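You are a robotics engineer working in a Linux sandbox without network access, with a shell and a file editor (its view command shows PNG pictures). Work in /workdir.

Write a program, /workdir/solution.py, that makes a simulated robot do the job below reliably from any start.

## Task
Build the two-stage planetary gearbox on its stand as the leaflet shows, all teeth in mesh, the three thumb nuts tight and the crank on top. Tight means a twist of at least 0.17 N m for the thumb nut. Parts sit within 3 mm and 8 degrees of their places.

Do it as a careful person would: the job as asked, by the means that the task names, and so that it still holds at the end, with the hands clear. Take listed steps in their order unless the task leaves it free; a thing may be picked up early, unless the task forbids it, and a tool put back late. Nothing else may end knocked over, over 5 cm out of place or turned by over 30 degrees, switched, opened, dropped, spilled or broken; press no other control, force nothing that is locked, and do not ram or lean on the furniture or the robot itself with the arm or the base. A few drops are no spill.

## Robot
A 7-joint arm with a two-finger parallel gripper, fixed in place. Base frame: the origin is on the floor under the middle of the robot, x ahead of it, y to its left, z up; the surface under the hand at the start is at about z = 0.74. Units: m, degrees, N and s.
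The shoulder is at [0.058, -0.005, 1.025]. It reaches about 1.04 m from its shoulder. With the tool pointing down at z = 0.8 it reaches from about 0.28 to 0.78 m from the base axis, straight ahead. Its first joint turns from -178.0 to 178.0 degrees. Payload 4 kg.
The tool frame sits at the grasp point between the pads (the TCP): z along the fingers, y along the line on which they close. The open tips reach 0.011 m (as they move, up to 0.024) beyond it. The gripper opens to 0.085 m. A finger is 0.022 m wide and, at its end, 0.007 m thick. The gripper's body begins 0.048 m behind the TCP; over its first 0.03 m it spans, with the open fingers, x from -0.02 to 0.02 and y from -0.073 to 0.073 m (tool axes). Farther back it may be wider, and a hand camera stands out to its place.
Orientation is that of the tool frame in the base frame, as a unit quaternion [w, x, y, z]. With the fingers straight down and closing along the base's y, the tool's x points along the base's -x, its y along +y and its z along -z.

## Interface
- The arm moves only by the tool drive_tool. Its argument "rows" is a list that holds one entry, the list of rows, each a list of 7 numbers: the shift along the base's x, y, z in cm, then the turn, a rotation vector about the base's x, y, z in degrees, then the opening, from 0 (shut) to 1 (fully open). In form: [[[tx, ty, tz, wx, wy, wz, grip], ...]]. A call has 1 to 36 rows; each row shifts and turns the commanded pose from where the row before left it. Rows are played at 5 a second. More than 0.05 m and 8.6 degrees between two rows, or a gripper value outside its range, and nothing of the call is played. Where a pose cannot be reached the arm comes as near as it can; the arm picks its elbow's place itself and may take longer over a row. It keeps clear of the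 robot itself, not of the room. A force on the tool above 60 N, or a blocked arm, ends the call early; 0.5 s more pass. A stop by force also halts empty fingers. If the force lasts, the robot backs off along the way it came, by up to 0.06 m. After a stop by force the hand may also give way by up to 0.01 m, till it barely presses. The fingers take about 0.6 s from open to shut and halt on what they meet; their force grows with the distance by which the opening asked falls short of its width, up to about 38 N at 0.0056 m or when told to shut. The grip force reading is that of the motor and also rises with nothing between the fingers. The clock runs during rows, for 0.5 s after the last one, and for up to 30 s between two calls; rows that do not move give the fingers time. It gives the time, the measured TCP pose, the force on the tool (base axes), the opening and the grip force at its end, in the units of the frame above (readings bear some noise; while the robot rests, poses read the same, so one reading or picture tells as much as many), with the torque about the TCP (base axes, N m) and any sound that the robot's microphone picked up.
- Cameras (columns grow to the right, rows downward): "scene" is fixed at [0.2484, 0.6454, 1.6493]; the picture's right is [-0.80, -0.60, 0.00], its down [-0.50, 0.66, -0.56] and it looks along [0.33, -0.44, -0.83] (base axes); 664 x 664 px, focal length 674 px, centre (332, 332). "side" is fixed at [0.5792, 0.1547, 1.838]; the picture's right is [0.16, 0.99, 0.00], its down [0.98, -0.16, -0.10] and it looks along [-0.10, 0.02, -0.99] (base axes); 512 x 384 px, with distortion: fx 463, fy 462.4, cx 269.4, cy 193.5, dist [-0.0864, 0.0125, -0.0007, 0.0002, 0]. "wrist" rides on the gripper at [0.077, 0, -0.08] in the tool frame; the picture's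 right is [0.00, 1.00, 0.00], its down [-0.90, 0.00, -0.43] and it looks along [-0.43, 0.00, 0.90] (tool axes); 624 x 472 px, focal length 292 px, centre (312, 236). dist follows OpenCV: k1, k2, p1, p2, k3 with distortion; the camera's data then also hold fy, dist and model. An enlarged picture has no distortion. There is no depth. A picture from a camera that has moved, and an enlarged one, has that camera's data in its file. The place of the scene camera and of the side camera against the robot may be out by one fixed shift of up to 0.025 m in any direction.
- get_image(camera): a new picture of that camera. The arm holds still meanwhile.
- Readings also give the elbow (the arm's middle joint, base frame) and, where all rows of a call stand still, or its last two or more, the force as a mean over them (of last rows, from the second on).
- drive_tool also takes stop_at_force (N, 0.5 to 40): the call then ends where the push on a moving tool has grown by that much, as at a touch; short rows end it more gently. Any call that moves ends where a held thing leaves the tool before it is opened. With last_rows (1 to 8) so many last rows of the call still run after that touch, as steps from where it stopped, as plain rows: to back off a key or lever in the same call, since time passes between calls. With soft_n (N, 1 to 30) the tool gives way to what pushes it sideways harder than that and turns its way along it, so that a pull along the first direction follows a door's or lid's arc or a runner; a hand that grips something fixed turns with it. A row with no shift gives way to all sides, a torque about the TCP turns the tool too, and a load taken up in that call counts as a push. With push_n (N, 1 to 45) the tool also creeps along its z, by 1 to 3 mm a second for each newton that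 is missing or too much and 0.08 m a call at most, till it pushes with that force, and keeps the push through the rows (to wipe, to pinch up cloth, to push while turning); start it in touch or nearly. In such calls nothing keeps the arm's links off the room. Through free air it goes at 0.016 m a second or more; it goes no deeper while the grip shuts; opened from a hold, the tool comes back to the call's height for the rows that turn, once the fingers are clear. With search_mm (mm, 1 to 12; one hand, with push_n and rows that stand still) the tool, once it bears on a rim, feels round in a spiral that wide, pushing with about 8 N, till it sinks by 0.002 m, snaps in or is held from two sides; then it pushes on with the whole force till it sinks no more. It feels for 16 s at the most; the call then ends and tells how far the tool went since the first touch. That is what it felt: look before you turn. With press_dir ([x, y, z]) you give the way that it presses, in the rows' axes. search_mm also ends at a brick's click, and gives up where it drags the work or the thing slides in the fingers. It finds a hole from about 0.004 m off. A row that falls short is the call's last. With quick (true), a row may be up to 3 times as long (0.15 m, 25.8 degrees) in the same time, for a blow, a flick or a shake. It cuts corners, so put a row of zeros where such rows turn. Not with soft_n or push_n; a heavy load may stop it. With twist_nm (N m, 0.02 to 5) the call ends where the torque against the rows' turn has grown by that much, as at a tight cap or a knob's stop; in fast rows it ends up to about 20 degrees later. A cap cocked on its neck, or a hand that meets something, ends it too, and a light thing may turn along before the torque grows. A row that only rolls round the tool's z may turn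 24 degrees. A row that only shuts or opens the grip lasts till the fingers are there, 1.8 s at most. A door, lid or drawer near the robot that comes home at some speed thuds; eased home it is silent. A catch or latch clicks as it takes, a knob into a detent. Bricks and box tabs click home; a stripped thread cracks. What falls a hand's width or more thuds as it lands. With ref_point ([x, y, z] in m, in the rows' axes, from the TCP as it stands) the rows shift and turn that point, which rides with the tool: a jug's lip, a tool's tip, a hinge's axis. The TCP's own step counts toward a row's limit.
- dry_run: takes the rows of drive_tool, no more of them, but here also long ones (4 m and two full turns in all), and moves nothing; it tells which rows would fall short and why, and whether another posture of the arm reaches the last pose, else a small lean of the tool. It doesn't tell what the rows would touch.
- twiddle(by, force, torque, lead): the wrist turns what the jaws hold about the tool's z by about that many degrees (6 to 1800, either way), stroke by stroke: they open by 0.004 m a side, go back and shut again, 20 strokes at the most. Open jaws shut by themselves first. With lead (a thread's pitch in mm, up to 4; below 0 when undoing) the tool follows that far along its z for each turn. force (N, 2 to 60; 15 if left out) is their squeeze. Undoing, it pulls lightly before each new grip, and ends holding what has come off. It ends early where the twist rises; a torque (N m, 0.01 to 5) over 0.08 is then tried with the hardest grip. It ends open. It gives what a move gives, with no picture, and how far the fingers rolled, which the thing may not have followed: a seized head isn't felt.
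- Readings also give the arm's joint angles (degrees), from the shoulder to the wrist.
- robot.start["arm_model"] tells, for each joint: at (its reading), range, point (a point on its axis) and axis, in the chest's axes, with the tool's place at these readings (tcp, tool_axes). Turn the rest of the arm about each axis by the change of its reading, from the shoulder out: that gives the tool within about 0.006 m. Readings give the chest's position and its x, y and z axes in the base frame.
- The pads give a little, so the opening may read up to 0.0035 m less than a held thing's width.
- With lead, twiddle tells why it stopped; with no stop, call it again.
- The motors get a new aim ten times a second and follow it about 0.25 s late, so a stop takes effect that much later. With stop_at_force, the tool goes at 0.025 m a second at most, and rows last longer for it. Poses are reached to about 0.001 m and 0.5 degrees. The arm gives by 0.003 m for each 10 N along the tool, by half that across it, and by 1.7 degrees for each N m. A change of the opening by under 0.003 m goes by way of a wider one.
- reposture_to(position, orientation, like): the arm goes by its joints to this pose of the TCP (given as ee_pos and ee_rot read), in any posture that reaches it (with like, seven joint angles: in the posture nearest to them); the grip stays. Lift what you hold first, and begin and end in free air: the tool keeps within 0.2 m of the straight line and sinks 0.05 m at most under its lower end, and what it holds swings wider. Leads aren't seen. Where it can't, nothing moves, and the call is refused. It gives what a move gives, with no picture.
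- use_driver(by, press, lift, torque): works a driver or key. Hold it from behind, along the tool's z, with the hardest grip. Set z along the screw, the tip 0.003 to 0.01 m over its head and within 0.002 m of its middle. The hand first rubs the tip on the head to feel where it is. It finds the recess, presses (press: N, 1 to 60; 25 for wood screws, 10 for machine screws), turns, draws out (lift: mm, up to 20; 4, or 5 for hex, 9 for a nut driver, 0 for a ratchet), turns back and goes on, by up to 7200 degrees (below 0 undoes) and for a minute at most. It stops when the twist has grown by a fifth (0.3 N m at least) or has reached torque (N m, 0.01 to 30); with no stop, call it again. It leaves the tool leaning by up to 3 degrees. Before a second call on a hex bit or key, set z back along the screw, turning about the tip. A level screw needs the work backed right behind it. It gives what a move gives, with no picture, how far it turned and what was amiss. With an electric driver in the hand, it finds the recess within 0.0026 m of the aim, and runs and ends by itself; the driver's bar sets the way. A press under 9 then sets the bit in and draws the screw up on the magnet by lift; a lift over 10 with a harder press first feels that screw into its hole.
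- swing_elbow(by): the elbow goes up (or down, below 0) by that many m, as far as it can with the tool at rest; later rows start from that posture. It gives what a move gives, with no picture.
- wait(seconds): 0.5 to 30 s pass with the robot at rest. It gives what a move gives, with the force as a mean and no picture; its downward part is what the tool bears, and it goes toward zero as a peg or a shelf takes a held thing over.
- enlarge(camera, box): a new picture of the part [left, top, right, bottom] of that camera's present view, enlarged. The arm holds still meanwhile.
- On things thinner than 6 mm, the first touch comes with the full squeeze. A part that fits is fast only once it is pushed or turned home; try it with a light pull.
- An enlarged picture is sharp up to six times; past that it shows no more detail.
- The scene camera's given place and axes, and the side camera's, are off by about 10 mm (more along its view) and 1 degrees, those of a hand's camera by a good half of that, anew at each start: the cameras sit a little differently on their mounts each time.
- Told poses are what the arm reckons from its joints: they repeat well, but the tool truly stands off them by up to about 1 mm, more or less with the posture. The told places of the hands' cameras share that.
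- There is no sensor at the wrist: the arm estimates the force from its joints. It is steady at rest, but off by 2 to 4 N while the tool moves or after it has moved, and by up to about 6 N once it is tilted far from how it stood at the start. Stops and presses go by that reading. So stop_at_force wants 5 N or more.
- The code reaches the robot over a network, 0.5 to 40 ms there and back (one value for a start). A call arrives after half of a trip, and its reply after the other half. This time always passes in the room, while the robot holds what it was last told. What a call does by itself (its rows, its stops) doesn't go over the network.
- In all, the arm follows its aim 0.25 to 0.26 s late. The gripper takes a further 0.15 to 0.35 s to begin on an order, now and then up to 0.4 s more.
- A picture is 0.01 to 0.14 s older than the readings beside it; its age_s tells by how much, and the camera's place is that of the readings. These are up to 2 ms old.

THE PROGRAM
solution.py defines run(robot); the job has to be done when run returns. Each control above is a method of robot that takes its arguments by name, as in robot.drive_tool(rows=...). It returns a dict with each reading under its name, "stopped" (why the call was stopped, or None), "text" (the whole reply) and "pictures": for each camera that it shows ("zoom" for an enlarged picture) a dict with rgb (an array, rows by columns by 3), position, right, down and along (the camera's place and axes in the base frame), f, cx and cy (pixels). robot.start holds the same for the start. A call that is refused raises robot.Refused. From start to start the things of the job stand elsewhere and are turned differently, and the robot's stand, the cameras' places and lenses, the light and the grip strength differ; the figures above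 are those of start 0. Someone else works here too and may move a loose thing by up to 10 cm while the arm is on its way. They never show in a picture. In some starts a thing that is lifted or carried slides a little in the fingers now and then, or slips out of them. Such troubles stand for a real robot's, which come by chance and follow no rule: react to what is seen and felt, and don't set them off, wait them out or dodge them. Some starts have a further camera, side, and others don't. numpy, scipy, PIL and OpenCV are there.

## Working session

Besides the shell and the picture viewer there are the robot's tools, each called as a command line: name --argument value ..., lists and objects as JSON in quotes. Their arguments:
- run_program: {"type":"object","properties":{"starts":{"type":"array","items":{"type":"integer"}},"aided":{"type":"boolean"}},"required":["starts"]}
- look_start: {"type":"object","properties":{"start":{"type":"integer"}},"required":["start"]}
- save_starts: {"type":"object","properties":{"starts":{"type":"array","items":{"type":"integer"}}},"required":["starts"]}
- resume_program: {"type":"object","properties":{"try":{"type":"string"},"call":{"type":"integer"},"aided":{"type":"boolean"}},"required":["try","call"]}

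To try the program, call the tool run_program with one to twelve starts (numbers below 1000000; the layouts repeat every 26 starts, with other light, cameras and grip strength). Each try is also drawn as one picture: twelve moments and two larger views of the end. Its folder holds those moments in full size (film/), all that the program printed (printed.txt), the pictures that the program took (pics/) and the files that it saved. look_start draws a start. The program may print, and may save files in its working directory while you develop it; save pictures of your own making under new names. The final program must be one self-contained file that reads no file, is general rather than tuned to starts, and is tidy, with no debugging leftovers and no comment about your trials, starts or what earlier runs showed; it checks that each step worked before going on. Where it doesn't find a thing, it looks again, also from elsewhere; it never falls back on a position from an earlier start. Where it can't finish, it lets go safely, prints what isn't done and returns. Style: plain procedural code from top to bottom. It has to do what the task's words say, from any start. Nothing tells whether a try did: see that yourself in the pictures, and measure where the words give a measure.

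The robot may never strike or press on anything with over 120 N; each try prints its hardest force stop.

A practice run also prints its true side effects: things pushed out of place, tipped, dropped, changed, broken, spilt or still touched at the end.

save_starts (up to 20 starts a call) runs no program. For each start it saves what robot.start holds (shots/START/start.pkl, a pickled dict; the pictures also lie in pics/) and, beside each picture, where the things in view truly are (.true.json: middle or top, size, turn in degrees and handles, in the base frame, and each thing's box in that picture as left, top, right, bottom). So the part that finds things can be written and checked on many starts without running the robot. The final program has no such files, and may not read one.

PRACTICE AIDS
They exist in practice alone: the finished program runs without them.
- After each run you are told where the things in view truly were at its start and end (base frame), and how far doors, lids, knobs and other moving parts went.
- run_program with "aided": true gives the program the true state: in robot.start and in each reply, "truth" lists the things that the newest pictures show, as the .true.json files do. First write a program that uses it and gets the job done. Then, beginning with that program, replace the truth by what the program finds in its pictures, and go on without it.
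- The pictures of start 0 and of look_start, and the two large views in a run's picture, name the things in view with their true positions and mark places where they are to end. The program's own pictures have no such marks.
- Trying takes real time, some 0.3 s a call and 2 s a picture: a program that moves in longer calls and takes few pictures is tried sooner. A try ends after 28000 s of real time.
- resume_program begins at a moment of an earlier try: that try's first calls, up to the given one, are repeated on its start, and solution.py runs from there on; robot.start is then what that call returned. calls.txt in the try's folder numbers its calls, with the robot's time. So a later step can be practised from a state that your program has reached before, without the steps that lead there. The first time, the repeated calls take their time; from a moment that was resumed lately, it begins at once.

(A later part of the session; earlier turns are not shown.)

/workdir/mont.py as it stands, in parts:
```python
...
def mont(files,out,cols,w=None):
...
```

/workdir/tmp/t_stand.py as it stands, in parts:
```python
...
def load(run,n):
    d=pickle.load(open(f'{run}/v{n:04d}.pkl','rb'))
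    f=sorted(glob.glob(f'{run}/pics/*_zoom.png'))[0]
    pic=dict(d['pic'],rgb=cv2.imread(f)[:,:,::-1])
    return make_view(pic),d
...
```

```bash
cd /workdir; sed -n 900,1420p solution.py
```

```text
def on_table(points):
    x, y, _ = np.moveaxis(apply(inverse(cell["stand"]), points), -1, 0)
    return (np.abs(x) < 330) & (np.abs(y) < 600)


def ground_level(point):
    return cell["stand"][0][2] - 4.7 if on_plate(point) else table_level()


def body(thing):
    return apply(thing["pose"], models[thing["kind"]]["cloud"])


def fixed_things():
    return cell["built"] + [{"kind": "stand", "pose": cell["stand"]}]


def forget(part):
    cell["loose"] = [p for p in cell["loose"] if p is not part]


def count(kind):
    return sum(p["kind"] == kind for p in cell["loose"] + cell["built"] + in_hand())


def cover(view, clouds, margin):
    """The pixels that clouds of points cover, with a margin in mm."""
    mask = np.zeros(view["rgb"].shape[:2], np.uint8)
    for points in clouds:
        radius = int(np.ceil((margin + 1) * pixels_per_mm(view, points.mean(axis=0))))
        for pixel in np.clip(project(view, points), -9999, 9999):
            cv2.circle(mask, (int(pixel[0]), int(pixel[1])), radius, 1, -1)
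    return mask


def taken_up(view, clouds):
    """The pixels that show the fingers, the leaflet or the given clouds."""
    mask = np.float32(np.isfinite(view["fingers"]) | cover(view, clouds, 1.5))
    card = apply(cell["leaflet"], [(150 * h, y, 262 * h) for h in (0, 0.3, 1) for y in (-212, 212)])
    card = card[(card - view["pose"][0]) @ view["pose"][1][:, 2] > 20]
    if len(card) > 2:
        cv2.fillConvexPoly(mask, cv2.convexHull(np.int32(np.clip(project(view, card), -9999, 9999))), 1.0)
    return mask


def colour_masks(rgb, scale):
    """Where each colour shows in a picture with scale pixels to the mm, in which the table is plain grey."""
    def disc(size):
        return cv2.getStructuringElement(cv2.MORPH_ELLIPSE, (int(size * scale / 2) * 2 + 1,) * 2)

    hue, saturation, value = np.moveaxis(cv2.cvtColor(np.float32(rgb), cv2.COLOR_RGB2HSV), -1, 0)
    hue, coloured = wrap(hue), (saturation > 0.3) & (value > 0.2)
    plain = cv2.dilate(np.uint8(coloured & (value > 0.3)), disc(7)) == 0
    return {"blue": coloured & (np.abs(hue + 130) < 25) & (saturation > 0.42),
            "red": coloured & (np.abs(hue + 3) < 13), "orange": coloured & (np.abs(hue - 17) < 8),
            "yellow": coloured & (np.abs(hue - 47) < 20),
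            "white": ~coloured & (value > 1.17 * cv2.morphologyEx(value, cv2.MORPH_OPEN, disc(31))),
            "dark": plain & (value < 0.68 * np.minimum(1.1, cv2.morphologyEx(value, cv2.MORPH_CLOSE, disc(31))))}


def colour_maps(view):
    """A map of the table in steps of 1 mm, and for each colour where the picture shows it unexplained."""
    corners = back_project(view, np.array([[0, 0], [624, 0], [0, 472], [624, 472]]), table_level())
    corners = np.clip(corners[:, :2], view["pose"][0][:2] - 400, view["pose"][0][:2] + 400)
    x, y = (np.arange(low, high) for low, high in zip(corners.min(axis=0), corners.max(axis=0)))
    grid = np.stack(np.meshgrid(x, y, [table_level() + 9]), axis=-1)[:, :, 0]
    grid[on_plate(grid), 2] = cell["stand"][0][2] + 4
    pixels = project(view, grid)
    shown = in_picture(view, pixels) & on_table(grid)
    shown &= sample(taken_up(view, map(body, cell["loose"] + cell["built"] + in_hand())), pixels) < 0.5
    rgb, table = sample(view["rgb"], pixels), shown & ~on_plate(grid)
    if table.sum() > 20000 or "grey" not in cell:
        cell["grey"] = np.median(rgb[table], axis=0)
    return grid, {colour: np.float32(mask & shown) for colour, mask in colour_masks(rgb / cell["grey"], 1).items()}


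def well_seen(view, part, others=()):
    return in_sight(view, body(part), others).mean() > 0.9


def spot_parts(view):
    """The upright parts that a picture shows beside the known ones."""
    grid, maps = colour_maps(view)
    pixels, found = project(view, grid), []
    for colour, (inner, outer, share) in PATCHES.items():
        radius = np.hypot(*np.mgrid[-outer - 12:outer + 13, -outer - 12:outer + 13])
        inside, outside = (radius >= inner) & (radius <= outer), np.abs(radius - outer - 9) < 3
        kernel = np.float32(inside / inside.sum() - (colour in ("white", "dark")) * outside / outside.sum())
        for _ in range(10):
            filled = cv2.filter2D(maps[colour], -1, kernel, borderType=cv2.BORDER_CONSTANT)
            filled = cv2.GaussianBlur(filled, (0, 0), 2)
            if filled.max() < share:
                break
            place = grid[np.unravel_index(filled.argmax(), filled.shape)]
            maps[colour][np.linalg.norm(grid - place, axis=-1) < outer + 4] = 0
            if on_plate(place):
                continue
            guess = pose(place[0], place[1], table_level())
            fits = [(*locate(view, kind, guess, 16 if outer > 20 else 8, 180), kind)
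                    for kind in COLOUR if COLOUR[kind] == colour]
            # A sun's hub passes for a nut, and many a dark spot nearly passes for a spacer.
            score, where, kind = next((fit for fit in fits if fit[0] > 0.5), fits[0])
            part = {"kind": kind, "pose": pose(*where[0][:2], table_level(), heading(where[1]))}
            if score > (0.82 if kind == "spacer" else 0.66) and well_seen(view, part):
                found.append(part)
                taken = sample(cover(view, [body(part)], 2), pixels) > 0
                for mask in maps.values():
                    mask[taken] = 0
    return found


def note_parts(view):
    """Brings the list of loose parts up to date with a picture."""
    for part in cell["loose"]:
        if well_seen(view, part, fixed_things() + in_hand()):
            if refine([view], part["kind"], part["pose"], (3, 3, 1, 0.2, 0.2, 5), 3)[0] < 0.45:
                forget(part)
    for part in spot_parts(view):
        cell["loose"] = [p for p in cell["loose"] if np.linalg.norm(p["pose"][0] - part["pose"][0]) > 12] + [part]


def look_over(point, turn=0.0):
    """Notes the upright parts around a point of the table; gives the picture, or None."""
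    where = viewpoint(point, 330, heading(cell["stand"][1]) + turn, (10, 20, 30, 40, 50), 12)
    if where is None or travel(where):
        return None
    view = look(point, 290)
    note_parts(view)
    return view


def survey_points():
    """Points all over the table, in three rounds, each with a turn of the camera."""
    rounds = {
        0: ((20, -170), (110, -350), (-120, -340), (-120, -110), (-120, 110), (-120, 330), (110, 330), (20, 170)),
        70: ((160, 250), (0, 430), (-90, 220), (-150, 0), (0, 0), (-90, -220), (0, -470), (160, -260)),
        -70: ((170, -450), (0, -280), (-180, -480), (-200, -200), (-200, 200), (-180, 450), (0, 280), (170, 450)),
    }
    return [(apply(cell["stand"], [x, y, TABLE]), turn) for turn, points in rounds.items() for x, y in points]


def survey():
    """Looks over the table, and again from elsewhere, until all parts are found."""
    for point, turn in survey_points():
        if any(count(kind) < needed for kind, needed in NEEDED.items()):
            look_over(point, turn)


# ---------------------------------------------------------------- finding a part that has fallen

# The angles by which a part may be tipped over when it lies on level ground.
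RESTS = {"planet": (0, 90, 135, 180), "sun": (0, 90, 120, 180), "spacer": (0, 90), "nut": (0, 90, 180),
         "carrier": (0, 90, 180), "ring": (0,), "crank": (0,)}


def stain(view, kind):
    """Where a picture shows a kind's colour, and where a known thing of that colour is in the way."""
    colour, scale = COLOUR[kind], pixels_per_mm(view, back_project(view, [312, 236], table_level()))
    small = cv2.resize(view["rgb"], None, fx=min(1, 1.5 / scale), fy=min(1, 1.5 / scale), interpolation=cv2.INTER_AREA)
    mask = cv2.resize(np.float32(colour_masks(small / cell["grey"], min(scale, 1.5))[colour]), view["rgb"].shape[1::-1])
    clouds = [body(p) for p in cell["loose"] + cell["built"] if COLOUR[p["kind"]] == colour]
    x, y, z = models["stand"]["cloud"].T
    alike = {"blue": (z > -4) & (z < 9), "dark": (z > 9) | (np.abs(x) > 86) | (np.abs(y) > 101),
             "white": (z > 9) | (x < -65)}
    if colour in alike:
        clouds.append(apply(cell["stand"], models["stand"]["cloud"][alike[colour]]))
    taken = taken_up(view, clouds)
    return mask * (1 - taken), taken


def stain_places(view, kind):
    """Points just above the ground behind the largest stains of a kind's colour."""
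    mask, places = stain(view, kind)[0], []
    size = 0.4 * models[kind]["span"] * pixels_per_mm(view, back_project(view, [312, 236], table_level()))
    for _ in range(5):
        filled = cv2.GaussianBlur(mask, (0, 0), size, borderType=cv2.BORDER_CONSTANT)
        pixel = np.unravel_index(filled.argmax(), filled.shape)[::-1]
        place = back_project(view, pixel, cell["stand"][0][2] + 15)
        if not on_plate(place):
            place = back_project(view, pixel, table_level() + 10)
        if filled.max() > 0.12 and on_table(place):
            places.append(place)
        cv2.circle(mask, tuple(map(int, pixel)), int(4 * size), 0, -1)
    return places


def stain_middle(views, masks, kind, point):
    """The middle of the space near a point that all pictures show in the part's colour."""
    span = models[kind]["span"]
    across, heights = spread(span + 30, 3), np.arange(table_level(), table_level() + 115, 3)
    space = np.stack(np.meshgrid(point[0] + across, point[1] + across, heights), axis=-1)
    filled = np.float32(~buried(space, 0))
    for view, mask in zip(views, masks):
        filled *= sample(mask, project(view, space).reshape(len(across), -1, 2)).reshape(filled.shape)
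    middle = space[np.unravel_index(gaussian_filter(filled, span / 7, mode="constant").argmax(), filled.shape)]
    for reach in (2, 1.5, 1.2):
        weights = filled ** 2 * (np.linalg.norm(space - middle, axis=-1) < reach * span)
        middle = (space * weights[..., None]).sum(axis=(0, 1, 2)) / max(weights.sum(), 1e-30)
    return middle


def buried(points, depth):
    """Which points lie at least so deep in the table, the stand or a built part."""
    inside = points[..., 2] < table_level() - depth
    for thing in fixed_things():
        if np.linalg.norm(points.reshape(-1, 3)[0] - thing["pose"][0]) < 250:
            inside |= within(models[thing["kind"]], apply(inverse(thing["pose"]), points), depth)
    return inside


def attitudes(kind, tilts, step):
    """Orientations spread over all the ways in which a part may be tipped by these angles."""
    spins = [0] if kind == "spacer" else np.arange(0, {"sun": 30}.get(kind, SYMMETRY[kind]), step)
    return [rotation(rot_z(way)[:, 0] * tilt) @ rot_z(spin) for tilt in tilts for spin in spins
            for way in np.linspace(0, 360, max(1, round(24 * np.sin(np.radians(tilt)))), endpoint=False)]


def colour_fits(views, masks, kind, middles, turns):
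    """For many poses, how well the part would lie in its colour and clear of other things."""
    cloud = models[kind]["cloud"] - models[kind]["middle"]
    points = middles[:, None] + cloud[np.linspace(0, len(cloud) - 1, 90).astype(int)] @ turns.transpose(0, 2, 1)
    fills = [sample(mask, project(view, points)).mean(axis=1) for view, mask in zip(views, masks)]
    return np.mean(fills, axis=0) - 2 * buried(points, 2).mean(axis=1)


def coloured_poses(views, masks, kind, middle):
    """The poses about a middle that suit the part's colour best, each improved by trial."""
    model, chance = models[kind], np.random.default_rng(0)
    turns = np.array(attitudes(kind, range(0, 91 if kind in EITHER_WAY_UP else 181, 15), 7.5))
    middles = np.tile(middle, (len(turns), 1))
    fits = colour_fits(views, masks, kind, middles, turns)
    for size in np.geomspace(model["span"] / 7, 0.7, 40):
        trials = (middles + chance.normal(0, size, middles.shape),
                  rotation(chance.normal(0, min(2.5, 40 * size / model["span"]), middles.shape)) @ turns)
        new = colour_fits(views, masks, kind, *trials)
        better = new > fits
        middles[better], turns[better], fits[better] = trials[0][better], trials[1][better], new[better]
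        best = np.argsort(-fits)[:max(250, int(0.9 * len(fits)))]
        middles, turns, fits = middles[best], turns[best], fits[best]
    return [(p - R @ model["middle"], R) for p, R in zip(middles, turns)]


def lying_poses(kind, middle):
    """The poses in which a part may lie on level ground with its middle over a point."""
    model = models[kind]
    return [(np.r_[(middle - R @ model["middle"])[:2], ground_level(middle) - (model["cloud"] @ R[2]).min()], R)
            for R in attitudes(kind, RESTS[kind], min(7.5, 150 / model["span"]))]


def likeness(view, kind, place):
    """How well one picture suits a part that lies on level ground at about this place."""
    mask, cloud = cv2.GaussianBlur(stain(view, kind)[0], (0, 0), 1.5), models[kind]["cloud"][None]
    poses = rank_poses([view], kind, lying_poses(kind, place), shift_grid(1.5, 12, 12), 1.5, most=100)[:5]
    fits = [refine([view], kind, where, (9, 9, 3, 9, 9, 15), 3) for where in poses]
    return max(score * sample(mask, project(view, apply(where, cloud))).mean() for score, where in fits)


def fit_any_way(views, kind, point, seeds):
    """The score and the pose of a part that lies near a point in any way."""
    others, masks, fits = fixed_things(), [], []
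    for view in views:
        # What is hidden may or may not have the colour.
        mask, taken = stain(view, kind)
        hidden = np.maximum(taken, cover(view, map(body, cell["built"]), 0))
        masks.append(cv2.GaussianBlur(np.maximum(mask, 0.3 * hidden + 0.05), (0, 0), 1.2 * pixels_per_mm(view, point)))
    middle = stain_middle(views, masks, kind, point)
    guesses = list(seeds)
    for poses, shifts in ((lying_poses(kind, middle), shift_grid(1.5, 7.5, 7.5)),
                          (coloured_poses(views, masks, kind, middle), shift_grid(1.5, 3, 3, 3))):
        poses = rank_poses(views, kind, poses, shifts, 1.5, most=100)[:25]
        guesses += rank_poses(views, kind, poses, shift_grid(1, 2, 2, 2), 1, others)[:5]
    for where in guesses:
        for reach in (4, 2):
            score, where = refine(views, kind, where, (9, 9, 9, 15, 15, 15), reach, others)
        fill = colour_fits(views, masks, kind, apply(where, [models[kind]["middle"]]), where[1][None])[0]
        sunk = buried(apply(where, models[kind]["cloud"]), 2).mean()
        fits.append((score * min(1, 0.6 + fill) - 2 * sunk, where))
    score, where = max(fits, key=lambda fit: fit[0])
    return score, hexagon_checked(views, where) if kind == "sun" else right_way_up(kind, where)


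def right_way_up(kind, where):
    """The same pose with z upward, for a part that is the same either way up."""
    if kind in EITHER_WAY_UP and where[1][2, 2] < 0:
        return chain(where, (models[kind]["height"] * UP, rotation([180, 0, 0])))
    return where


def examine(kind, point, seeds, least=0.55):
    """Looks at a point from several sides, and notes the part that lies there; tells whether it found a new one."""
    views, outward, side = [], bearing(point - arm["shoulder"]), np.copysign(1, present_roll())
    for turn, tilts in ((100, (0, 10, 20, 35)), (0, (0, 10, 20, 35)), (0, (40, 50, 30)), (-100, (0, 10, 20, 35))):
        where = viewpoint(point, 240, outward + side * turn, tilts, 22)
        if where is not None and not travel(where):
            views.append(look(point, 2 * models[kind]["span"] + 90))
    if len(views) < 2:
        return False
    score, where = fit_any_way(views, kind, point, seeds)
    known = [p["pose"][0] for p in cell["loose"] + cell["built"] if p["kind"] == kind]
    points = apply(where, models[kind]["cloud"])
    afloat = points[:, 2].min() > table_level() + 25 and not on_plate(points).any()
    if score < least or afloat or any(np.linalg.norm(place - where[0]) < 5 for place in known):
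        return False
    if tipped(where[1]) < 4 and abs(where[0][2] - ground_level(where[0])) < 2:
        where = pose(*where[0][:2], ground_level(where[0]), heading(where[1]))
    cell["loose"].append({"kind": kind, "pose": where})
    return True


def sightings(kind, point, turn):
    """Looks over a point; gives the places where a part may lie, as (likeness, place, poses to try)."""
    known = list(cell["loose"])
    view = look_over(point, turn)
    places = [(likeness(view, kind, place), place, []) for place in stain_places(view, kind)] if view else []
    for part in cell["loose"]:
        if part["kind"] == kind and not any(part is other for other in known):
            places.append((1.0, body(part).mean(axis=0), [part["pose"]]))
            forget(part)
    return places


def search(kind, near, seeds):
    """Looks for a part that has fallen or been moved: first near a point, then all over the table."""
    arm["opening"] = 1.0
    wanted, tried = min(count(kind) + 1, NEEDED[kind]), []
    # On its pin or inside the gearbox, a part may be there without showing much of its colour.
    places = [(0.45, seed[0], []) for seed in seeds[:1]] + [(0.4 if seeds else 0.2, cell["stand"][0] + 15 * UP, [])]
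    near = np.array([near[0], near[1], ground_level(near)])
    # After each look, the likely places are examined, and so many of the doubtful ones.
    looks = [(near, 0, 2), (near, 100, 3)] + [(point, turn, 0) for point, turn in survey_points()] + [(near, -100, 15)]
    for point, turn, doubtful in looks if count(kind) < wanted else looks[:2]:
        places = sorted(places + sightings(kind, point, turn), key=lambda entry: -entry[0])
        while places and (places[0][0] > 0.5 or doubtful > 0):
            _, place, poses = places.pop(0)
            if sum(np.linalg.norm(place - p) < 25 for p in tried) < 2:
                tried.append(place)
                doubtful -= 1
                poses += [seed for seed in seeds if np.linalg.norm(seed[0] - place) < 70]
                if examine(kind, place, poses) and count(kind) >= wanted:
                    return True
    return False


# ---------------------------------------------------------------- taking parts up

# For an upright part: the width between the pads, and the height of the finger tips over its underside.
GRIPS = {"planet": (15, 12.5), "sun": (14, 22.8), "spacer": (15, 6), "nut": (24.5, 5),
         "carrier": (14, 1.5), "ring": (14.6, 1.5), "crank": (26, 1.5)}
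# For a tumbled part: x, z and width of the round places at which it may be pinched.
WAISTS = {"planet": ((0, 16, 15), (0, 5, 33.3)), "sun": ((0, 25.5, 14), (0, 16, 20), (0, 5, 33.3)),
          "spacer": ((0, 10, 15), (0, 15, 15)), "nut": ((0, 8.5, 24.5),),
          "crank": ((0, 4, 26), (36, 22, 13), (-26, 10, 22))}
# And radius, z and width of the places where it may be pinched by its flat faces, with their spacing in degrees.
FACES = {"planet": (13, 5, 10, 15), "sun": (14, 5, 10, 15), "spacer": (0, 10, 20, 360), "nut": (9.5, 8.5, 10, 15),
         "carrier": (20, 3.75, 7.5, 120), "ring": (52, 4.9, 9.8, 15), "crank": (21, 3.75, 7.5, 360)}
# How far the hand may lean, as a rotation vector in the frame of its heading.
LEAN_RANGE = np.array([[-25, -55, 0], [25, 36, 0]])
APPROACH = 60.0


def grip_places(kind):
    """Where the fingers close on a part that is to be fitted, as poses in its frame."""
    if kind == "carrier":
        return [chain(pose(yaw=a), pose(24.5, yaw=turn)) for a in STUDS for turn in (0, 180)]
    if kind == "ring":
        return [chain(pose(yaw=a + b), pose(49.7, yaw=turn)) for a in STUDS for b in (-30, 30) for turn in (-90, 90)]
    return [pose(yaw=a) for a in range(0, 360, {"sun": 60, "crank": 180}.get(kind, 15))]


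def hand_lean(R):
    return rot_z(-heading(R)) @ lean(R)


def may_lean(R):
    return tipped(R) < 60 and LEAN_RANGE[0, 1] - 0.5 < hand_lean(R)[1] < LEAN_RANGE[1, 1] + 0.5


def usual_grips(part):
    """Grips from above, as (effort, the hand's pose in the part's frame, width); a far part needs a tilted hand."""
    kind = part["kind"]
    gap, height = GRIPS[kind]
    for tilt in (0, 15, 25, 35, 45, 52):
        for place in grip_places(kind):
            for offset in (0, -5, 5, -8, 8) if kind in ("spacer", "nut") and tilt == 0 else (0,):
                corner = pose(offset - 11 * (1 - tilt / 45), 0, height, pitch=-tilt)
                yield tilt + 40 * (tilt > 0) + abs(offset), chain(place, corner, pose(11, 0, finger_tip(gap))), gap


def pinches(kind):
    """All places where a part may be pinched, as (pose with y across the part, width, how far askew)."""
    radius, level, thickness, spacing = FACES[kind]
    faces = [(chain(pose(yaw=a), (np.array([radius, 0, level]), rotation([turn, 0, 0]))), thickness, 0)
             for a in range(0, 360, spacing) for turn in (-90, 90)]
    waists = [(chain(pose(x, 0, z, yaw), (np.zeros(3), rotation([skew, 0, 0]))), gap, skew)
              for x, z, gap in WAISTS.get(kind, ()) for yaw in range(0, 360, 15) for skew in (0, -20, 20, -40, 40)]
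    return faces + (waists or [(shifted(place, 4 * UP), GRIPS[kind][0], 0) for place in grip_places(kind)])


def centred(kind, grip, gap):
    """A skew grip and its width, fitted to the edges that the pads meet; or None if these would slip."""
    points = apply(inverse(grip), models[kind]["cloud"]) + finger_tip(gap) * UP
    near = points[(np.abs(points[:, 0]) < 14) & (points[:, 2] > -3)]
    between = near[(np.abs(near[:, 0]) < 11) & (near[:, 2] > 0)]
    if len(between):
        low, high = between[between[:, 1].argmin()], between[between[:, 1].argmax()]
        span = high[1] - low[1]
        if span > max(8, 0.94 * np.linalg.norm(high - low), np.ptp(near[:, 1]) - 1.5):
            return chain(grip, pose(0, (low[1] + high[1]) / 2, finger_tip(span) - finger_tip(gap))), span
    return None


def other_grips(part):
    """Grips from any side, easier the more nearly they let the hand stand the part up."""
    kind = part["kind"]
    for (pinch, size, skew), pitch in product(pinches(kind), np.arange(-180, 180, 9)):
        turn = chain(pinch, pose(pitch=pitch))
        for offset, depth in product((0, -7, 7), (0, 2, 5, 9)) if may_lean(part["pose"][1] @ turn[1]) else ():
            grip, gap = chain(turn, pose(offset, 0, finger_tip(size) - depth)), size
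            if skew:
                grip, gap = centred(kind, grip, gap) or (None, 0)
            if grip and fits_between(kind, grip, gap):
                held = {"kind": kind, "pose": inverse(grip), "width": gap}
                left = dict(held, pose=chain(standing(held), held["pose"]))
                effort = tipped(left["pose"][1]) + 2 * body(left)[:, 2].min() + abs(offset) + abs(pitch) / 9
                yield effort + 2 * (9 - depth) + 30 * (depth < 2) + 70 * (skew != 0), grip, gap


def fits_between(kind, grip, gap):
    """Whether the rest of a part is clear of the fingers and the palm."""
    x, y, z = (apply(inverse(grip), models[kind]["cloud"]) + finger_tip(gap) * UP).T
    return not ((np.abs(x) < 12) & (z > -1) & ((z > 45) | (np.abs(np.abs(y) - gap / 2 - 10.7) < 10))).any()


def standing(held):
    """The hand's pose that puts a held part down on the origin, as nearly upright as the hand can lean."""
    R = rotation(np.clip(-lean(held["pose"][1]), *LEAN_RANGE))
    points = body(held) @ R.T
    lowest = min(points[:, 2].min(), (pad_corners(held["width"]) @ R[2]).min() - 1.5)
    return -np.r_[points[:, :2].mean(axis=0), lowest], R


def backed_off(where, distance):
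    return chain(where, pose(z=distance))


def lift_height(part):
    """How far to lift a part to have it clear of the pins."""
    points = body(part)
    over_pins = cell["stand"][0][2] + AXLE_TIP + 10 - points[:, 2].min()
    return max(APPROACH, over_pins * on_plate(points).any())


def easiest(part, grips):
    """The plan for the grip that is within reach and has the most room for the least effort; or None."""
    tree, options, best, rise = obstacles(part), [], None, lift_height(part)
    for effort, grip, gap in grips:
        goal = chain(part["pose"], grip)
        if may_lean(goal[1]):
            effort += abs(roll(goal) - present_roll()) / 30 + abs(roll(goal)) / 30 + abs(hand_lean(goal[1])[0])
            effort += 60 * sum(np.linalg.norm(goal[0] - p) + np.linalg.norm(turn_between(goal[1], R)) / 4 < 8
                               for p, R in cell["blocked"])
            options.append((effort, grip, goal, gap))
    for effort, grip, goal, gap in sorted(options, key=lambda option: option[0]):
        if best and effort > best["cost"]:
            break
        if (any(p[2] < ground_level(p) + 0.8 for p in apply(goal, pad_corners(gap)))
                or clearance(tree, [goal], gap + 4) < -1
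                or not all(usable(p) for p in (goal, backed_off(goal, APPROACH), shifted(goal, rise * UP)))):
            continue
        track = [backed_off(goal, d) for d in (0, 7, 15, 25, 40, APPROACH)] + [shifted(goal, d * UP) for d in (20, 50)]
        for spare, risk in ((10, 0), (6, 4), (4, 20)):
            room = clearance(tree, track, gap + spare)
            cost = effort + risk + 3 * max(0, 7 - room) + 10 * max(0, 3 - room) + 80 * max(0, 0.5 - room)
            if room > -1 and (not best or cost < best["cost"]):
                best = {"part": part, "grip": grip, "width": gap, "spare": spare, "cost": cost}
    return best


def plan_grip(part):
    return easiest(part, usual_grips(part)) or easiest(part, other_grips(part))


def miss(part):
    """Notes that a part isn't where it was last known to be."""
    forget(part)
    cell["missing"] = part


def holding():
    """Whether the part is still between the fingers; if they have shut on a pin instead, they let go of it."""
    if arm["held"] and width() < min(8.5, arm["held"]["width"] - 2.5):
        miss(in_hand()[0])
        if width() > 2:
            let_go(2, APPROACH * UP)
        arm["held"] = None
    return arm["held"] is not None


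def let_go(spare, shift):
    """Opens the fingers by so much and draws them away."""
    set_fingers(max(arm["held"]["width"], width()) + spare)
    arm["held"] = None
    slide(shift)


def lift(height):
    """Lifts the held part, or leaves it where it is if it is caught on something."""
    level = hand()[0][2] + height
    stopped = slide(height * UP, 6 if on_plate(hand()[0]) else 12) or ""
    if holding() and ("blocked" in stopped or "force" in stopped):
        miss(in_hand()[0])
        let_go(6, (level - hand()[0][2]) * UP)


def close_up(part):
    """Corrects a loose part's pose by a close look; tells whether it is about where it was thought to be."""
    kind, before = part["kind"], part["pose"]
    view = look(body(part).mean(axis=0), 2 * models[kind]["span"] + 36)
    swing = 12 if tipped(before[1]) < 10 else 0
    score, seen = locate(view, kind, before, 8, swing, fixed_things(), (5, 5, 0.15, 0.05, 0.05, 10 if swing else 1))
    if score < 0.55:
```

```bash
cd /workdir; sed -n 1420,1917p solution.py
```

```text
    if score < 0.55:
        miss(part)
        return False
    part["pose"] = hexagon_checked([view], seen) if kind == "sun" and swing else seen
    return np.linalg.norm(seen[0] - before[0]) < 5 and np.linalg.norm(turn_between(part["pose"][1], before[1])) < 15


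def pick(plan):
    """Takes a close look at a part, lowers the open fingers around it, grips it and lifts it."""
    part, gap = plan["part"], plan["width"]
    arm["opening"] = (gap + plan["spare"]) / 85
    if travel(backed_off(chain(part["pose"], plan["grip"]), APPROACH)):
        cell["blocked"].append(chain(part["pose"], plan["grip"]))
        return
    if not close_up(part):
        return
    goal = chain(part["pose"], plan["grip"])
    x, _, z = apply(inverse(goal), body(part)).T
    stopped = move(backed_off(goal, z[np.abs(x) < 20].max() + finger_tip(gap) + 8), 15)
    if stopped or move(goal, 4, rest=0, stop_at_force=8):
        cell["blocked"].append(goal)
    else:
        where = chain(inverse(hand()), part["pose"])
        where[0][1] = inverse(plan["grip"])[0][1]
        set_fingers(0)
        if max(5, gap - 12) < width() < gap + 3:
            forget(part)
            arm["held"] = {"kind": part["kind"], "pose": where, "width": gap}
            lift(lift_height(part))
            return
        cell["blocked"].append(goal)
        set_fingers(gap + plan["spare"])
    move(backed_off(goal, APPROACH), 15)
    miss(part)


def strays():
    """The parts that lie loose on the stand."""
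    return [part for part in cell["loose"] if on_plate(body(part)).any()]


def shut_in(part):
    """Whether a part has fallen in under the top of the part fitted last, and that one can be taken off."""
    last = cell["built"][-1] if cell["built"] else None
    return (last is not None and last["kind"] != "nut" and body(part)[:, 2].min() < body(last)[:, 2].max()
            and np.linalg.norm((part["pose"][0] - cell["stand"][0])[:2]) < STUD_CIRCLE)


def precedence(plan):
    """Of several parts the uppermost comes first, then one that has tumbled, then the easiest."""
    layer = round((body(plan["part"])[:, 2].min() - table_level()) / 6)
    return -layer, tipped(plan["part"]["pose"][1]) < 5, plan["cost"]


def take(kind):
    """Picks up the easiest part of a kind; but first what lies loose on the stand, or what shuts it in there."""
    parts = strays() or [part for part in cell["loose"] if part["kind"] == kind]
    plans = [plan for plan in map(plan_grip, parts) if plan]
    if plans:
        plan = min(plans, key=precedence)
        pick(plan)
    elif any(map(shut_in, parts)):
        cell["loose"].append(cell["built"].pop())
    else:
        miss(parts[0] if parts else {"kind": kind, "pose": cell["stand"]})


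def measure_held(view):
    """Finds how the part sits between the fingers now: as it was gripped, unless it shows to have slid."""
    kind, before = arm["held"]["kind"], arm["held"]["pose"]
    views = [seen_from(hand(), view)]
    pads = 3 - finger_tip(width())
    swing = {"planet": 15, "nut": 13, "crank": 15}.get(kind, 0)
    turns = [spun(before, a) for a in spread(swing, 45 / models[kind]["span"])]
    near = rank_poses(views, kind, turns, shift_grid(0.4, 3, 1.6), 0.4)[0]
    tips = [chain(pose(z=pads, pitch=a), pose(z=-pads), (before[0], R))
            for a in spread(24, 4) for R in (before[1], near[1])]
    far = rank_poses(views, kind, tips, shift_grid(0.8, 10, 1, 8), 0.8)[0]
    score, seen = max((refine(views, kind, guess, (5, 2, 5, 2, 5, 5), 1.2) for guess in (near, far)),
                      key=lambda fit: fit[0])
    if abs(seen[0][2] - before[0][2]) < 1.5 and tipped(before[1].T @ seen[1]) < (5 if kind == "nut" else 2.5):
        score, seen = refine(views, kind, near, (1, 1, 0.15, 0.5, 0.5, 3), 0.8)
    if score > 0.5:
        arm["held"]["pose"] = seen


def sits_well():
    """Whether the held part is upright, at the right height and, if it is a nut, in the middle."""
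    kind, where = arm["held"]["kind"], arm["held"]["pose"]
    gap, height = GRIPS[kind]
    tips = apply(inverse(where), [0, 0, -finger_tip(gap)])
    return (tipped(where[1]) < 3 and -1.5 < tips[2] - height < 3 and -5 < width() - gap < 3
            and (kind != "nut" or np.hypot(*tips[:2]) < 2))


def best_goal(goals, rise, tree):
    """Of hand poses to come down to, the one that is easy to reach and has most room: (cost, room, index)."""
    options = []
    for index, goal in enumerate(goals):
        if usable(goal, 5) and usable(shifted(goal, rise * UP), 5):
            room = clearance(tree, [shifted(goal, d * UP) for d in np.arange(0, rise, 8)], arm["held"]["width"] + 6)
            effort = abs(roll(goal) - present_roll()) / 60 + abs(roll(goal)) / 60
            options.append((effort + 4 * max(0, 8 - room), room, index))
    return min(options, default=(np.inf, -np.inf, 0))


def free_places(kind, near):
    """Points of the table, nearest first, where a part has room and the upright hand reaches it."""
    tree, size = obstacles(), max(models[kind]["span"], models[kind]["height"])
    x, y = (g.ravel() for g in np.meshgrid(np.arange(-240, 80, 15.0), np.arange(-480, 480, 15.0)))
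    points = apply(cell["stand"], np.c_[x, y, np.full(len(x), TABLE)])
    room = tree.query(points + 10 * UP)[0] - size
    ranked = [(np.linalg.norm(p - near) + 15 * max(0, 35 - r), *p) for p, r in zip(points, room)
              if r > 8 and not on_plate(p) and cv2.pointPolygonTest(cell["field"], (p[0], p[1]), True) > size / 2
              and in_reach(pose(*(p + (APPROACH + 50) * UP)), 45)]
    return np.array(sorted(ranked)).reshape(-1, 4)[:, 1:]


def set_aside():
    """Stands the held part on a free place of the table, or lays it there if the hand can't turn it so far."""
    kind, near = arm["held"]["kind"], hand()[0]
    for near in free_places(kind, near)[:1]:
        look_over(near)
    if not holding():
        return
    tree = obstacles()
    for point in free_places(kind, near)[:80]:
        frames = [pose(*point, yaw) for yaw in range(0, 360, 20)]
        _, room, index = best_goal([chain(frame, standing(arm["held"])) for frame in frames], APPROACH, tree)
        if room > 7:
            break
    else:
        return
    if travel(shifted(chain(frames[index], standing(arm["held"])), 30 * UP)) or not holding():
        return
    measure_held(look(body(in_hand()[0]).mean(axis=0), 2 * models[kind]["span"] + 30))
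    goal = chain(frames[index], standing(arm["held"]))
    if holding() and not move(shifted(goal, 9 * UP), 12, rest=0):
        move(shifted(goal, -0.5 * UP), 2, rest=0, stop_at_force=6)
    if holding():
        part = in_hand()[0]
        if tipped(part["pose"][1]) < 5 and arm["held"]["width"] == GRIPS[kind][0]:
            cell["loose"].append({"kind": kind, "pose": pose(*part["pose"][0][:2], point[2], heading(part["pose"][1]))})
            let_go(6, APPROACH * UP)
        else:
            miss(part)
            let_go(22, APPROACH * unit(UP + goal[1][:, 2]))


# ---------------------------------------------------------------- building

NUT_TRAVEL = 7.0        # from the start of the thread to the ring
NUT_TORQUE = 0.3        # N m: well over what is asked, as the wrist's estimate is rough


def leaflet_steps():
    """Each part in the leaflet's order: its place in the stand frame, the tip it goes over and its symmetry."""
    def step(kind, radius, angle, z, yaw, tip, period):
        return {"kind": kind, "tip": tip, "period": period, "place": pose(*(rot_z(angle)[:2, 0] * radius), z, yaw)}

    steps = []
    for carrier, ring, sun in ((0, 8, 7.5), (29.6, 37.8, 37.6)):
        steps.append(step("carrier", 0, 0, carrier, 60, AXLE_TIP, 120))
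        steps.append(step("ring", 0, 0, ring, 0, STUD_TIP, 120))
        steps += [step("planet", PIN_CIRCLE, a + 60, carrier + 7.5, 15, carrier + PIN_TIP, 30) for a in STUDS]
        steps.append(step("sun", 0, 0, sun, 0, AXLE_TIP, 60))
        steps += [step("nut" if carrier else "spacer", STUD_CIRCLE, a, ring + 9.8, 0, STUD_TIP, 15) for a in STUDS]
    return steps + [step("crank", 0, 0, 59.8, -90, AXLE_TIP, 360)]


def nearest_first(steps):
    """Like parts go on in any order: of those that are due, puts first the one whose place is nearest."""
    first = len(cell["built"])
    due = slice(first, first + sum(step["kind"] == steps[first]["kind"] for step in steps[first:first + 3]))
    steps[due] = sorted(steps[due], key=lambda step: np.linalg.norm(chain(cell["stand"], step["place"])[0] - hand()[0]))


def last_built(kind):
    return next((p for p in reversed(cell["built"]) if p["kind"] == kind), None)


def turned_by(part):
    """How far a built part is turned from the leaflet's picture."""
    step = part["step"]
    return wrap(heading(part["pose"][1]) - heading(cell["stand"][1] @ step["place"][1]), step["period"])


def in_the_way(where):
    """The things on the stand or over it that may hide the one with this pose."""
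    return [p for p in fixed_things() + cell["loose"] + in_hand() if p["pose"] is not where and on_plate(p["pose"][0])]


def anchor(view):
    """Shifts a view so that it shows the stand at its known place; gives the arm's error in this posture."""
    others = in_the_way(cell["stand"])
    score, seen = locate(view, "stand", cell["stand"], 2.5, 0, others, (2, 2, 0.5, 0.02, 0.02, 0.1))
    error = seen[0] - cell["stand"][0] if score > 0.6 else np.zeros(3)
    view["pose"] = shifted(view["pose"], -error)
    return error


def planets_on(carrier):
    return [p for p in cell["built"] if p["kind"] == "planet" and p["pose"][0][2] > carrier["pose"][0][2]]


def follow(view, part):
    """Updates the pose of a built part that has play or may have been turned; gives the scores of the fits."""
    kind, others, scores = part["kind"], in_the_way(part["pose"]), []
    guess = (np.r_[cell["stand"][0][:2], part["pose"][0][2]], part["pose"][1]) if kind == "carrier" else part["pose"]
    if len(visible_edges(view, models[kind], guess, others)[0]) < 100:
        return []
    for radius, swing, least in ((1.2, 4, 0.65), (5 if kind == "planet" else 1.2, 60, 0.72)):
        score, seen = locate(view, kind, guess, radius, swing, others, (1, 1, 0.15, 0.3, 0.3, 3))
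        scores.append(score)
        if score > least:
            for planet in planets_on(part) if kind == "carrier" else ():
                planet["pose"][0][:2] = chain(seen, inverse(part["pose"]), planet["pose"])[0][:2]
            part["pose"] = hexagon_checked([view], seen) if kind == "sun" else seen
            break
    return scores


def follow_stage(view):
    """Updates the poses of the uppermost carrier and its planets; False if they show to be gone."""
    carrier = last_built("carrier")
    return max((score for part in [carrier] + planets_on(carrier) for score in follow(view, part)), default=1) > 0.45


def carried_round(points):
    """How far planets or their pins stand round the axle from where the leaflet shows them."""
    return np.mean([wrap(bearing(point) - 60, 120) for point in apply(inverse(cell["stand"]), points)])


def stage_turn():
    return carried_round([planet["pose"][0] for planet in planets_on(last_built("carrier"))])


def unseat(part):
    """Notes that a built part has left its place, so that all fitted after it has to come off again."""
    while cell["built"][-1] is not part:
        cell["loose"].append(cell["built"].pop())
    miss(cell["built"].pop())


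def seat(step):
    """Where a part has to go as things stand now, and by how much it has to be turned to mesh."""
    place, kind, phase = chain(cell["stand"], step["place"]), step["kind"], 0.0
    carrier, sun = last_built("carrier"), last_built("sun")
    if kind == "planet":
        pins = apply(carrier["pose"], [(*rot_z(a)[:2, 0] * PIN_CIRCLE, PIN_TIP - 4) for a in STUDS])
        for planet in planets_on(carrier):
            pins = np.delete(pins, np.linalg.norm(pins - planet["pose"][0], axis=1).argmin(), axis=0)
        place[0][:2] = pins[np.linalg.norm(pins - place[0], axis=1).argmin(), :2]
        phase = wrap(-2 * carried_round([place[0]]), 30)
    elif kind == "sun":
        phase = wrap(4 * stage_turn(), 180)
    elif kind in ("carrier", "crank") and sun:
        phase = turned_by(sun)
    return place, phase


def hand_for(place):
    """The hand's pose that has the held part at this place."""
    return chain(place, inverse(arm["held"]["pose"]))


def thread_on(step):
    """Lowers the held part over its pin and onto its place; a nut only as far as its thread."""
    kind = step["kind"]
    place, phase = seat(step)
    entry = step["tip"] - step["place"][0][2]
    depth, force = (NUT_TRAVEL - 1, 6) if kind == "nut" else (0, 12)
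    above = max(AXLE_TIP + 14 - step["place"][0][2], entry + 25)
    turns = np.arange(0, 360, step["period"])
    _, room, index = best_goal([hand_for(turned(place, a + phase / 2)) for a in turns], above, obstacles())
    goal = hand_for(turned(place, turns[index]))
    if np.isinf(room) or travel(shifted(goal, above * UP)):
        return False
    for x, y, twist in ((0, 0, 0), (0, 0, 0), (1, 0, 9), (-0.5, 0.9, -9), (-0.5, -0.9, 15)):
        if holding() and abs(hand()[0][2] - goal[0][2] - entry - 25) > 3:
            move(shifted(goal, (entry + 25) * UP), 12)
        if not holding():
            return False
        view = look(place[0] + (entry + 15) * UP, 170 if kind == "ring" else 120)
        measure_held(view)
        if not (holding() and sits_well()):
            break
        error = anchor(view)
        if kind in ("planet", "sun") and not follow_stage(view):
            unseat(last_built("carrier"))
            break
        place, phase = seat(step)
        place = turned(shifted(place, error + [x, y, 0]), turns[index])
        phase += twist if kind != "ring" else 0
        goal = hand_for(turned(place, phase))
        move(shifted(goal, (entry + 3) * UP), 12)
        if holding() and not move(shifted(goal, (entry - 5) * UP), 2, rest=0, stop_at_force=force):
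            move(shifted(goal, depth * UP), 1 if kind == "nut" else 3, rest=0, stop_at_force=force)
        if holding() and hand()[0][2] - goal[0][2] < depth + 2.5:
            if kind in ("sun", "carrier", "crank") and abs(phase) > 1.5:
                move(hand_for(place), rest=0, swing=3, twist_nm=0.3)
                # Turning the part back takes the gears under it to where the leaflet shows them.
                for part in [last_built("carrier")] + planets_on(last_built("carrier")):
                    part["pose"] = chain(cell["stand"], part["step"]["place"])
            return holding()
    lift(goal[0][2] + above - hand()[0][2])
    return False


def look_at_seat(part):
    """Finds at what height a part sits on its pin; gives the view and the arm's error, or None if it isn't there."""
    kind, others = part["kind"], in_the_way(part["pose"])
    level = chain(cell["stand"], part["step"]["place"])[0][2]
    view = look(part["pose"][0] + 8 * UP, {"ring": 170, "nut": 100}.get(kind, 120))
    error = anchor(view)
    guess = pose(*part["pose"][0][:2], level + 9, heading(part["pose"][1]))
    guesses = [turned(guess, a) for a in spread({"nut": 12, "planet": 15, "spacer": 0, "ring": 0}.get(kind, 6), 3)]
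    found = rank_poses([view], kind, guesses, shift_grid(0.6, 1.2, 1.2, 11), 0.6, others)[0]
    score, seen = refine([view], kind, found, (1, 1, 2, 0.5, 0.5, 5), 1.0, others)
    if score < 0.6:
        return None
    part["pose"] = seen
    return view, error


def over_seat(part):
    return part["pose"][0][2] - chain(cell["stand"], part["step"]["place"])[0][2]


def seated(part):
    """Whether a part is down on its pin and turned as the leaflet shows; for a sun, also its planets."""
    kind, step = part["kind"], part["step"]
    return (np.linalg.norm((part["pose"][0] - seat(step)[0][0])[:2]) < 3 and tipped(part["pose"][1]) < 8
            and -3 < over_seat(part) < (NUT_TRAVEL + 8 if kind == "nut" else 3)
            and (kind in ("planet", "spacer", "nut") or abs(turned_by(part)) < 7)
            and (kind != "sun" or abs(stage_turn()) < 3.7))


def around_nut(part, error):
    """The hand's pose with the fingers around a nut on its stud, and room for the wrist to turn either way."""
    stud = chain(cell["stand"], part["step"]["place"])[0] + error
    gap, height = GRIPS["nut"]
    turn = np.clip(present_roll(), -90, 90) - present_roll()
    return pose(*(stud + (over_seat(part) + height + finger_tip(gap)) * UP), heading(hand()[1]) + turn)


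def reach_nut(part):
    """Looks how far down its stud a nut is, and puts the open fingers around it; tells whether it is there."""
    goal = around_nut(part, np.zeros(3))
    if np.linalg.norm((hand()[0] - goal[0])[:2]) > 4 or width() < 30:
        slide(max(0, goal[0][2] + 35 - hand()[0][2]) * UP)
        arm["opening"] = 40 / 85
        travel(shifted(goal, 35 * UP))
    seen = look_at_seat(part)
    if seen:
        move(around_nut(part, seen[1]), 5, stop_at_force=12)
    return bool(seen)


def screw_down(part):
    """Turns a nut down its stud until the twist rises or no thread is left; tells whether it is down."""
    if not (arm["held"] or reach_nut(part)):
        return False
    arm["held"] = None
    for _ in range(10):
        # With a pitch of 1 mm, the last run is longer than the thread that is left.
        left = over_seat(part)
        last = left < 1.7
        angle = float(np.clip(360 * (left + 0.3 if last else left - 1), 250, 1800))
        stopped = call("twiddle", by=angle, lead=1.0, torque=NUT_TORQUE, force=20)["stopped"]
        arm.update(aim=hand(), opening=width() / 85)
        if not reach_nut(part):
            return False
        if (last or stopped) and over_seat(part) < 2.5:
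            return True
    return False


def tighten(part):
    """Turns a nut on with the hardest grip, until the twist is reached or the pads slip and it turns no more."""
    proof = 0
    for _ in range(15):
        before, start = heading(part["pose"][1]), arm["aim"]
        set_fingers(0)
        # The ridges wedge between the pads; a nut that follows ends half a ridge on from where it was.
        stopped = move(turned(start, -2.5 * SYMMETRY["nut"]), rest=0, swing=3, twist_nm=NUT_TORQUE + 0.1)
        set_fingers(40)
        move(start)
        if not reach_nut(part):
            return False
        # One stroke alone proves nothing, and one that slips proves less than one that reaches the twist.
        slipped = abs(wrap(heading(part["pose"][1]) - before, SYMMETRY["nut"])) < 6
        proof += 3 if "torque" in (stopped or "") else slipped
        if proof >= 5:
            return over_seat(part) < 2.5
    return False


def finish(part):
    """Lets go of a part on its pin, or screws it down, and looks whether it sits."""
    kind, step, held = part["kind"], part["step"], arm["held"]
    clear = max(45, AXLE_TIP + 12 - step["place"][0][2] - GRIPS[kind][1])
    if kind == "nut":
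        tight = screw_down(part) and tighten(part)
        slide(clear * UP)
        if not tight:
            miss(part)
        return tight
    if held:
        let_go(6, clear * UP)
    else:
        travel(viewpoint(part["pose"][0], 200, None, (0, 10, 20), 25) or hand())
    seen = look_at_seat(part)
    if seen:
        follow(seen[0], part)
        if kind in ("planet", "sun"):
            follow_stage(seen[0])
    elif held:
        miss(part)
    return bool(seen) and seated(part)


def find_again(step):
    """Searches for the missing part; tells whether it turned up."""
    kind, near, cell["missing"] = cell["missing"]["kind"], cell["missing"]["pose"][0], None
    due = kind == step["kind"] and on_plate(near)
    found = search(kind, near, [shifted(turned(*seat(step)), h * UP) for h in (0, 9)] if due else [])
    if not found and on_plate(near) and count(kind) < NEEDED[kind]:
        # It may lie deep in the gearbox, where a faint match tells what to take off for a better look.
        examine(kind, cell["stand"][0] + 15 * UP, [], 0.28)
    return found


def install(steps):
    """Does whatever comes next until one part more than now sits in its place; tells whether it does."""
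    wanted, vain_searches = len(cell["built"]) + 1, 0
    for _ in range(70):
        if holding():
            nearest_first(steps)
        step, part = steps[len(cell["built"])], None
        if holding():
            if arm["held"]["kind"] == step["kind"] and not strays() and sits_well() and thread_on(step):
                part = dict(in_hand()[0], step=step)
                cell["loose"].append(part)
            elif holding():
                set_aside()
        elif cell["missing"]:
            if vain_searches > 2:
                return False
            vain_searches += not find_again(step)
            for found in strays():
                if found["kind"] == step["kind"] and seated(dict(found, step=step)):
                    part, found["step"] = found, step
        else:
            take(step["kind"])
        if part and finish(part):
            forget(part)
            part["pose"][0][2] -= over_seat(part)
            cell["built"].append(part)
            if len(cell["built"]) == wanted:
                return True
    return False


# ---------------------------------------------------------------- the job

def prepare():
    """Finds the stand, the leaflet and the parts."""
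    if not (find_stand() and (calibrate() or calibrate())):
        return False
    find_leaflet()
    survey()
    corners = apply(cell["stand"], [(x, y, 0) for x in (-90, 90) for y in (-105, 105)])
    places = [*corners, *(part["pose"][0] for part in cell["loose"])]
    cell["field"] = cv2.convexHull(np.float32(places)[:, :2].copy())
    return True


def withdraw():
    """Puts down what the hand still holds, and takes the hand clear of the work."""
    for _ in range(3):
        if holding():
            set_aside()
    travel(chain(cell["stand"], pose(-120, 0, 220, -90)))


def run(robot):
    models.update({kind: make_model(solids) for kind, solids in shapes().items()})
    cell.update(loose=[], built=[], blocked=[], missing=None)
    start_arm(robot)
    steps = leaflet_steps()
    if prepare():
        for _ in steps:
            if not install(steps):
                break
        withdraw()
    left = [step["kind"] for step in steps[len(cell["built"]):]]
    print("Not done: " + ", ".join(left) if left else "The gearbox is built.")
```

```bash
cd /workdir; cat runs/034_start18/pics/032_zoom.json; echo; ls runs/034_start18/pics | wc -l; ls runs/034_start18/film; for s in $(seq 13 24); do echo $s $(grep -c twiddle runs/034_start$s/calls.txt) $(grep -c enlarge runs/034_start$s/calls.txt) $(ls runs/034_start$s/pics/*zoom.png | wc -l) $(tail -1 runs/034_start$s/calls.txt); done; cat mont.py | head -40
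```

```text
{"position": [0.5819, 0.063, 1.0701], "right": [0.7086, -0.7056, -0.0001], "down": [-0.6799, -0.6827, 0.2676], "along": [-0.1889, -0.1896, -0.9636], "f": 508.7, "cx": 308.5, "cy": 364.0, "age_s": 0.021}
320
00_0s.png
01_44s.png
02_105s.png
03_162s.png
04_227s.png
05_313s.png
06_501s.png
07_706s.png
08_914s.png
09_1091s.png
10_1416s.png
11_1626s.png
13 9 106 106 495 1296.1 s drive_tool
14 10 97 97 454 1223.7 s drive_tool
15 10 112 112 521 1415.3 s drive_tool
16 10 120 120 542 1467.9 s drive_tool
17 9 131 131 573 1490.7 s drive_tool
18 10 156 156 608 1625.7 s drive_tool
19 12 131 131 549 1456.6 s drive_tool
20 12 136 136 589 1713.4 s drive_tool
21 12 121 121 570 1526.2 s drive_tool
22 10 110 110 516 1383.4 s drive_tool
23 10 107 107 503 1321.4 s drive_tool
24 11 119 119 525 1506.3 s drive_tool
import sys,cv2,numpy as np
def mont(files,out,cols,w=None):
    ims=[cv2.imread(f) if isinstance(f,str) else f for f in files]
    if w: ims=[cv2.resize(i,(w,int(i.shape[0]*w/i.shape[1])),interpolation=cv2.INTER_AREA) for i in ims]
    H=max(i.shape[0] for i in ims);W=max(i.shape[1] for i in ims)
    rows=(len(ims)+cols-1)//cols
    M=np.zeros((rows*H,cols*W,3),np.uint8)
    for k,i in enumerate(ims):
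        M[k//cols*H:k//cols*H+i.shape[0],k%cols*W:k%cols*W+i.shape[1]]=i
    cv2.imwrite(out,M)
if __name__=='__main__':
    mont(sys.argv[4:],sys.argv[1],int(sys.argv[2]),int(sys.argv[3]) or None)
```

```bash
cd /workdir; cat > tmp/sheets034.py <<'EOF'
import glob,json,cv2,numpy as np,sys
sys.path.insert(0,'.')
from mont import mont
for s in range(13,25):
    fs=sorted(glob.glob(f'runs/034_start{s}/pics/*_zoom.json'))
    J=[json.load(open(f)) for f in fs]
    z=np.array([j['position'][2] for j in J]); F=np.array([j['f'] for j in J])
    first=next(i for i in range(10,len(J)) if F[i]>700)
    wide=[i for i in range(first,len(J)) if 470<F[i]<580 and z[i]>0.96]
    print(s,'first pick',first,'after',len(J)-first,'wide looks at',wide)
    ims=[]
    for i,f in enumerate(fs):
        if i<first: continue
        im=cv2.resize(cv2.imread(f[:-5]+'.png'),(166,126),interpolation=cv2.INTER_AREA)
        cv2.putText(im,str(i),(2,14),0,0.5,(0,0,0),3);cv2.putText(im,str(i),(2,14),0,0.5,(0,255,0) if i in wide else (255,255,255),1)
        ims.append(im)
    mont(ims,f'tmp/sheet034_{s}.png',12)
EOF
python3 tmp/sheets034.py
```

```text
13 first pick 19 after 87 wide looks at [51, 57, 63, 73, 77, 101, 104]
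14 first pick 17 after 80 wide looks at [18, 45, 51, 57, 63, 95]
15 first pick 19 after 93 wide looks at [22, 50, 56, 68, 74, 110]
16 first pick 17 after 103 wide looks at [18, 19, 29, 53, 68, 74, 80, 103, 115]
17 first pick 20 after 111 wide looks at [21, 24, 39, 45, 47, 62, 77, 83, 89, 95, 119, 129]
18 first pick 33 after 123 wide looks at [34, 57, 67, 76, 82, 88, 94, 102, 108, 114, 120, 142, 154]
19 first pick 35 after 96 wide looks at [57, 66, 72, 81, 87, 97, 117, 129]
20 first pick 17 after 119 wide looks at [18, 39, 48, 54, 60, 66, 72, 73, 79, 81, 126, 128, 134]
21 first pick 17 after 104 wide looks at [18, 24, 36, 56, 62, 68, 74, 105, 119]
22 first pick 17 after 93 wide looks at [45, 54, 60, 66, 82, 86, 108]
23 first pick 17 after 90 wide looks at [42, 48, 54, 60, 66, 84, 94, 105]
24 first pick 24 after 95 wide looks at [59, 64, 71, 77, 83, 107, 117]
```

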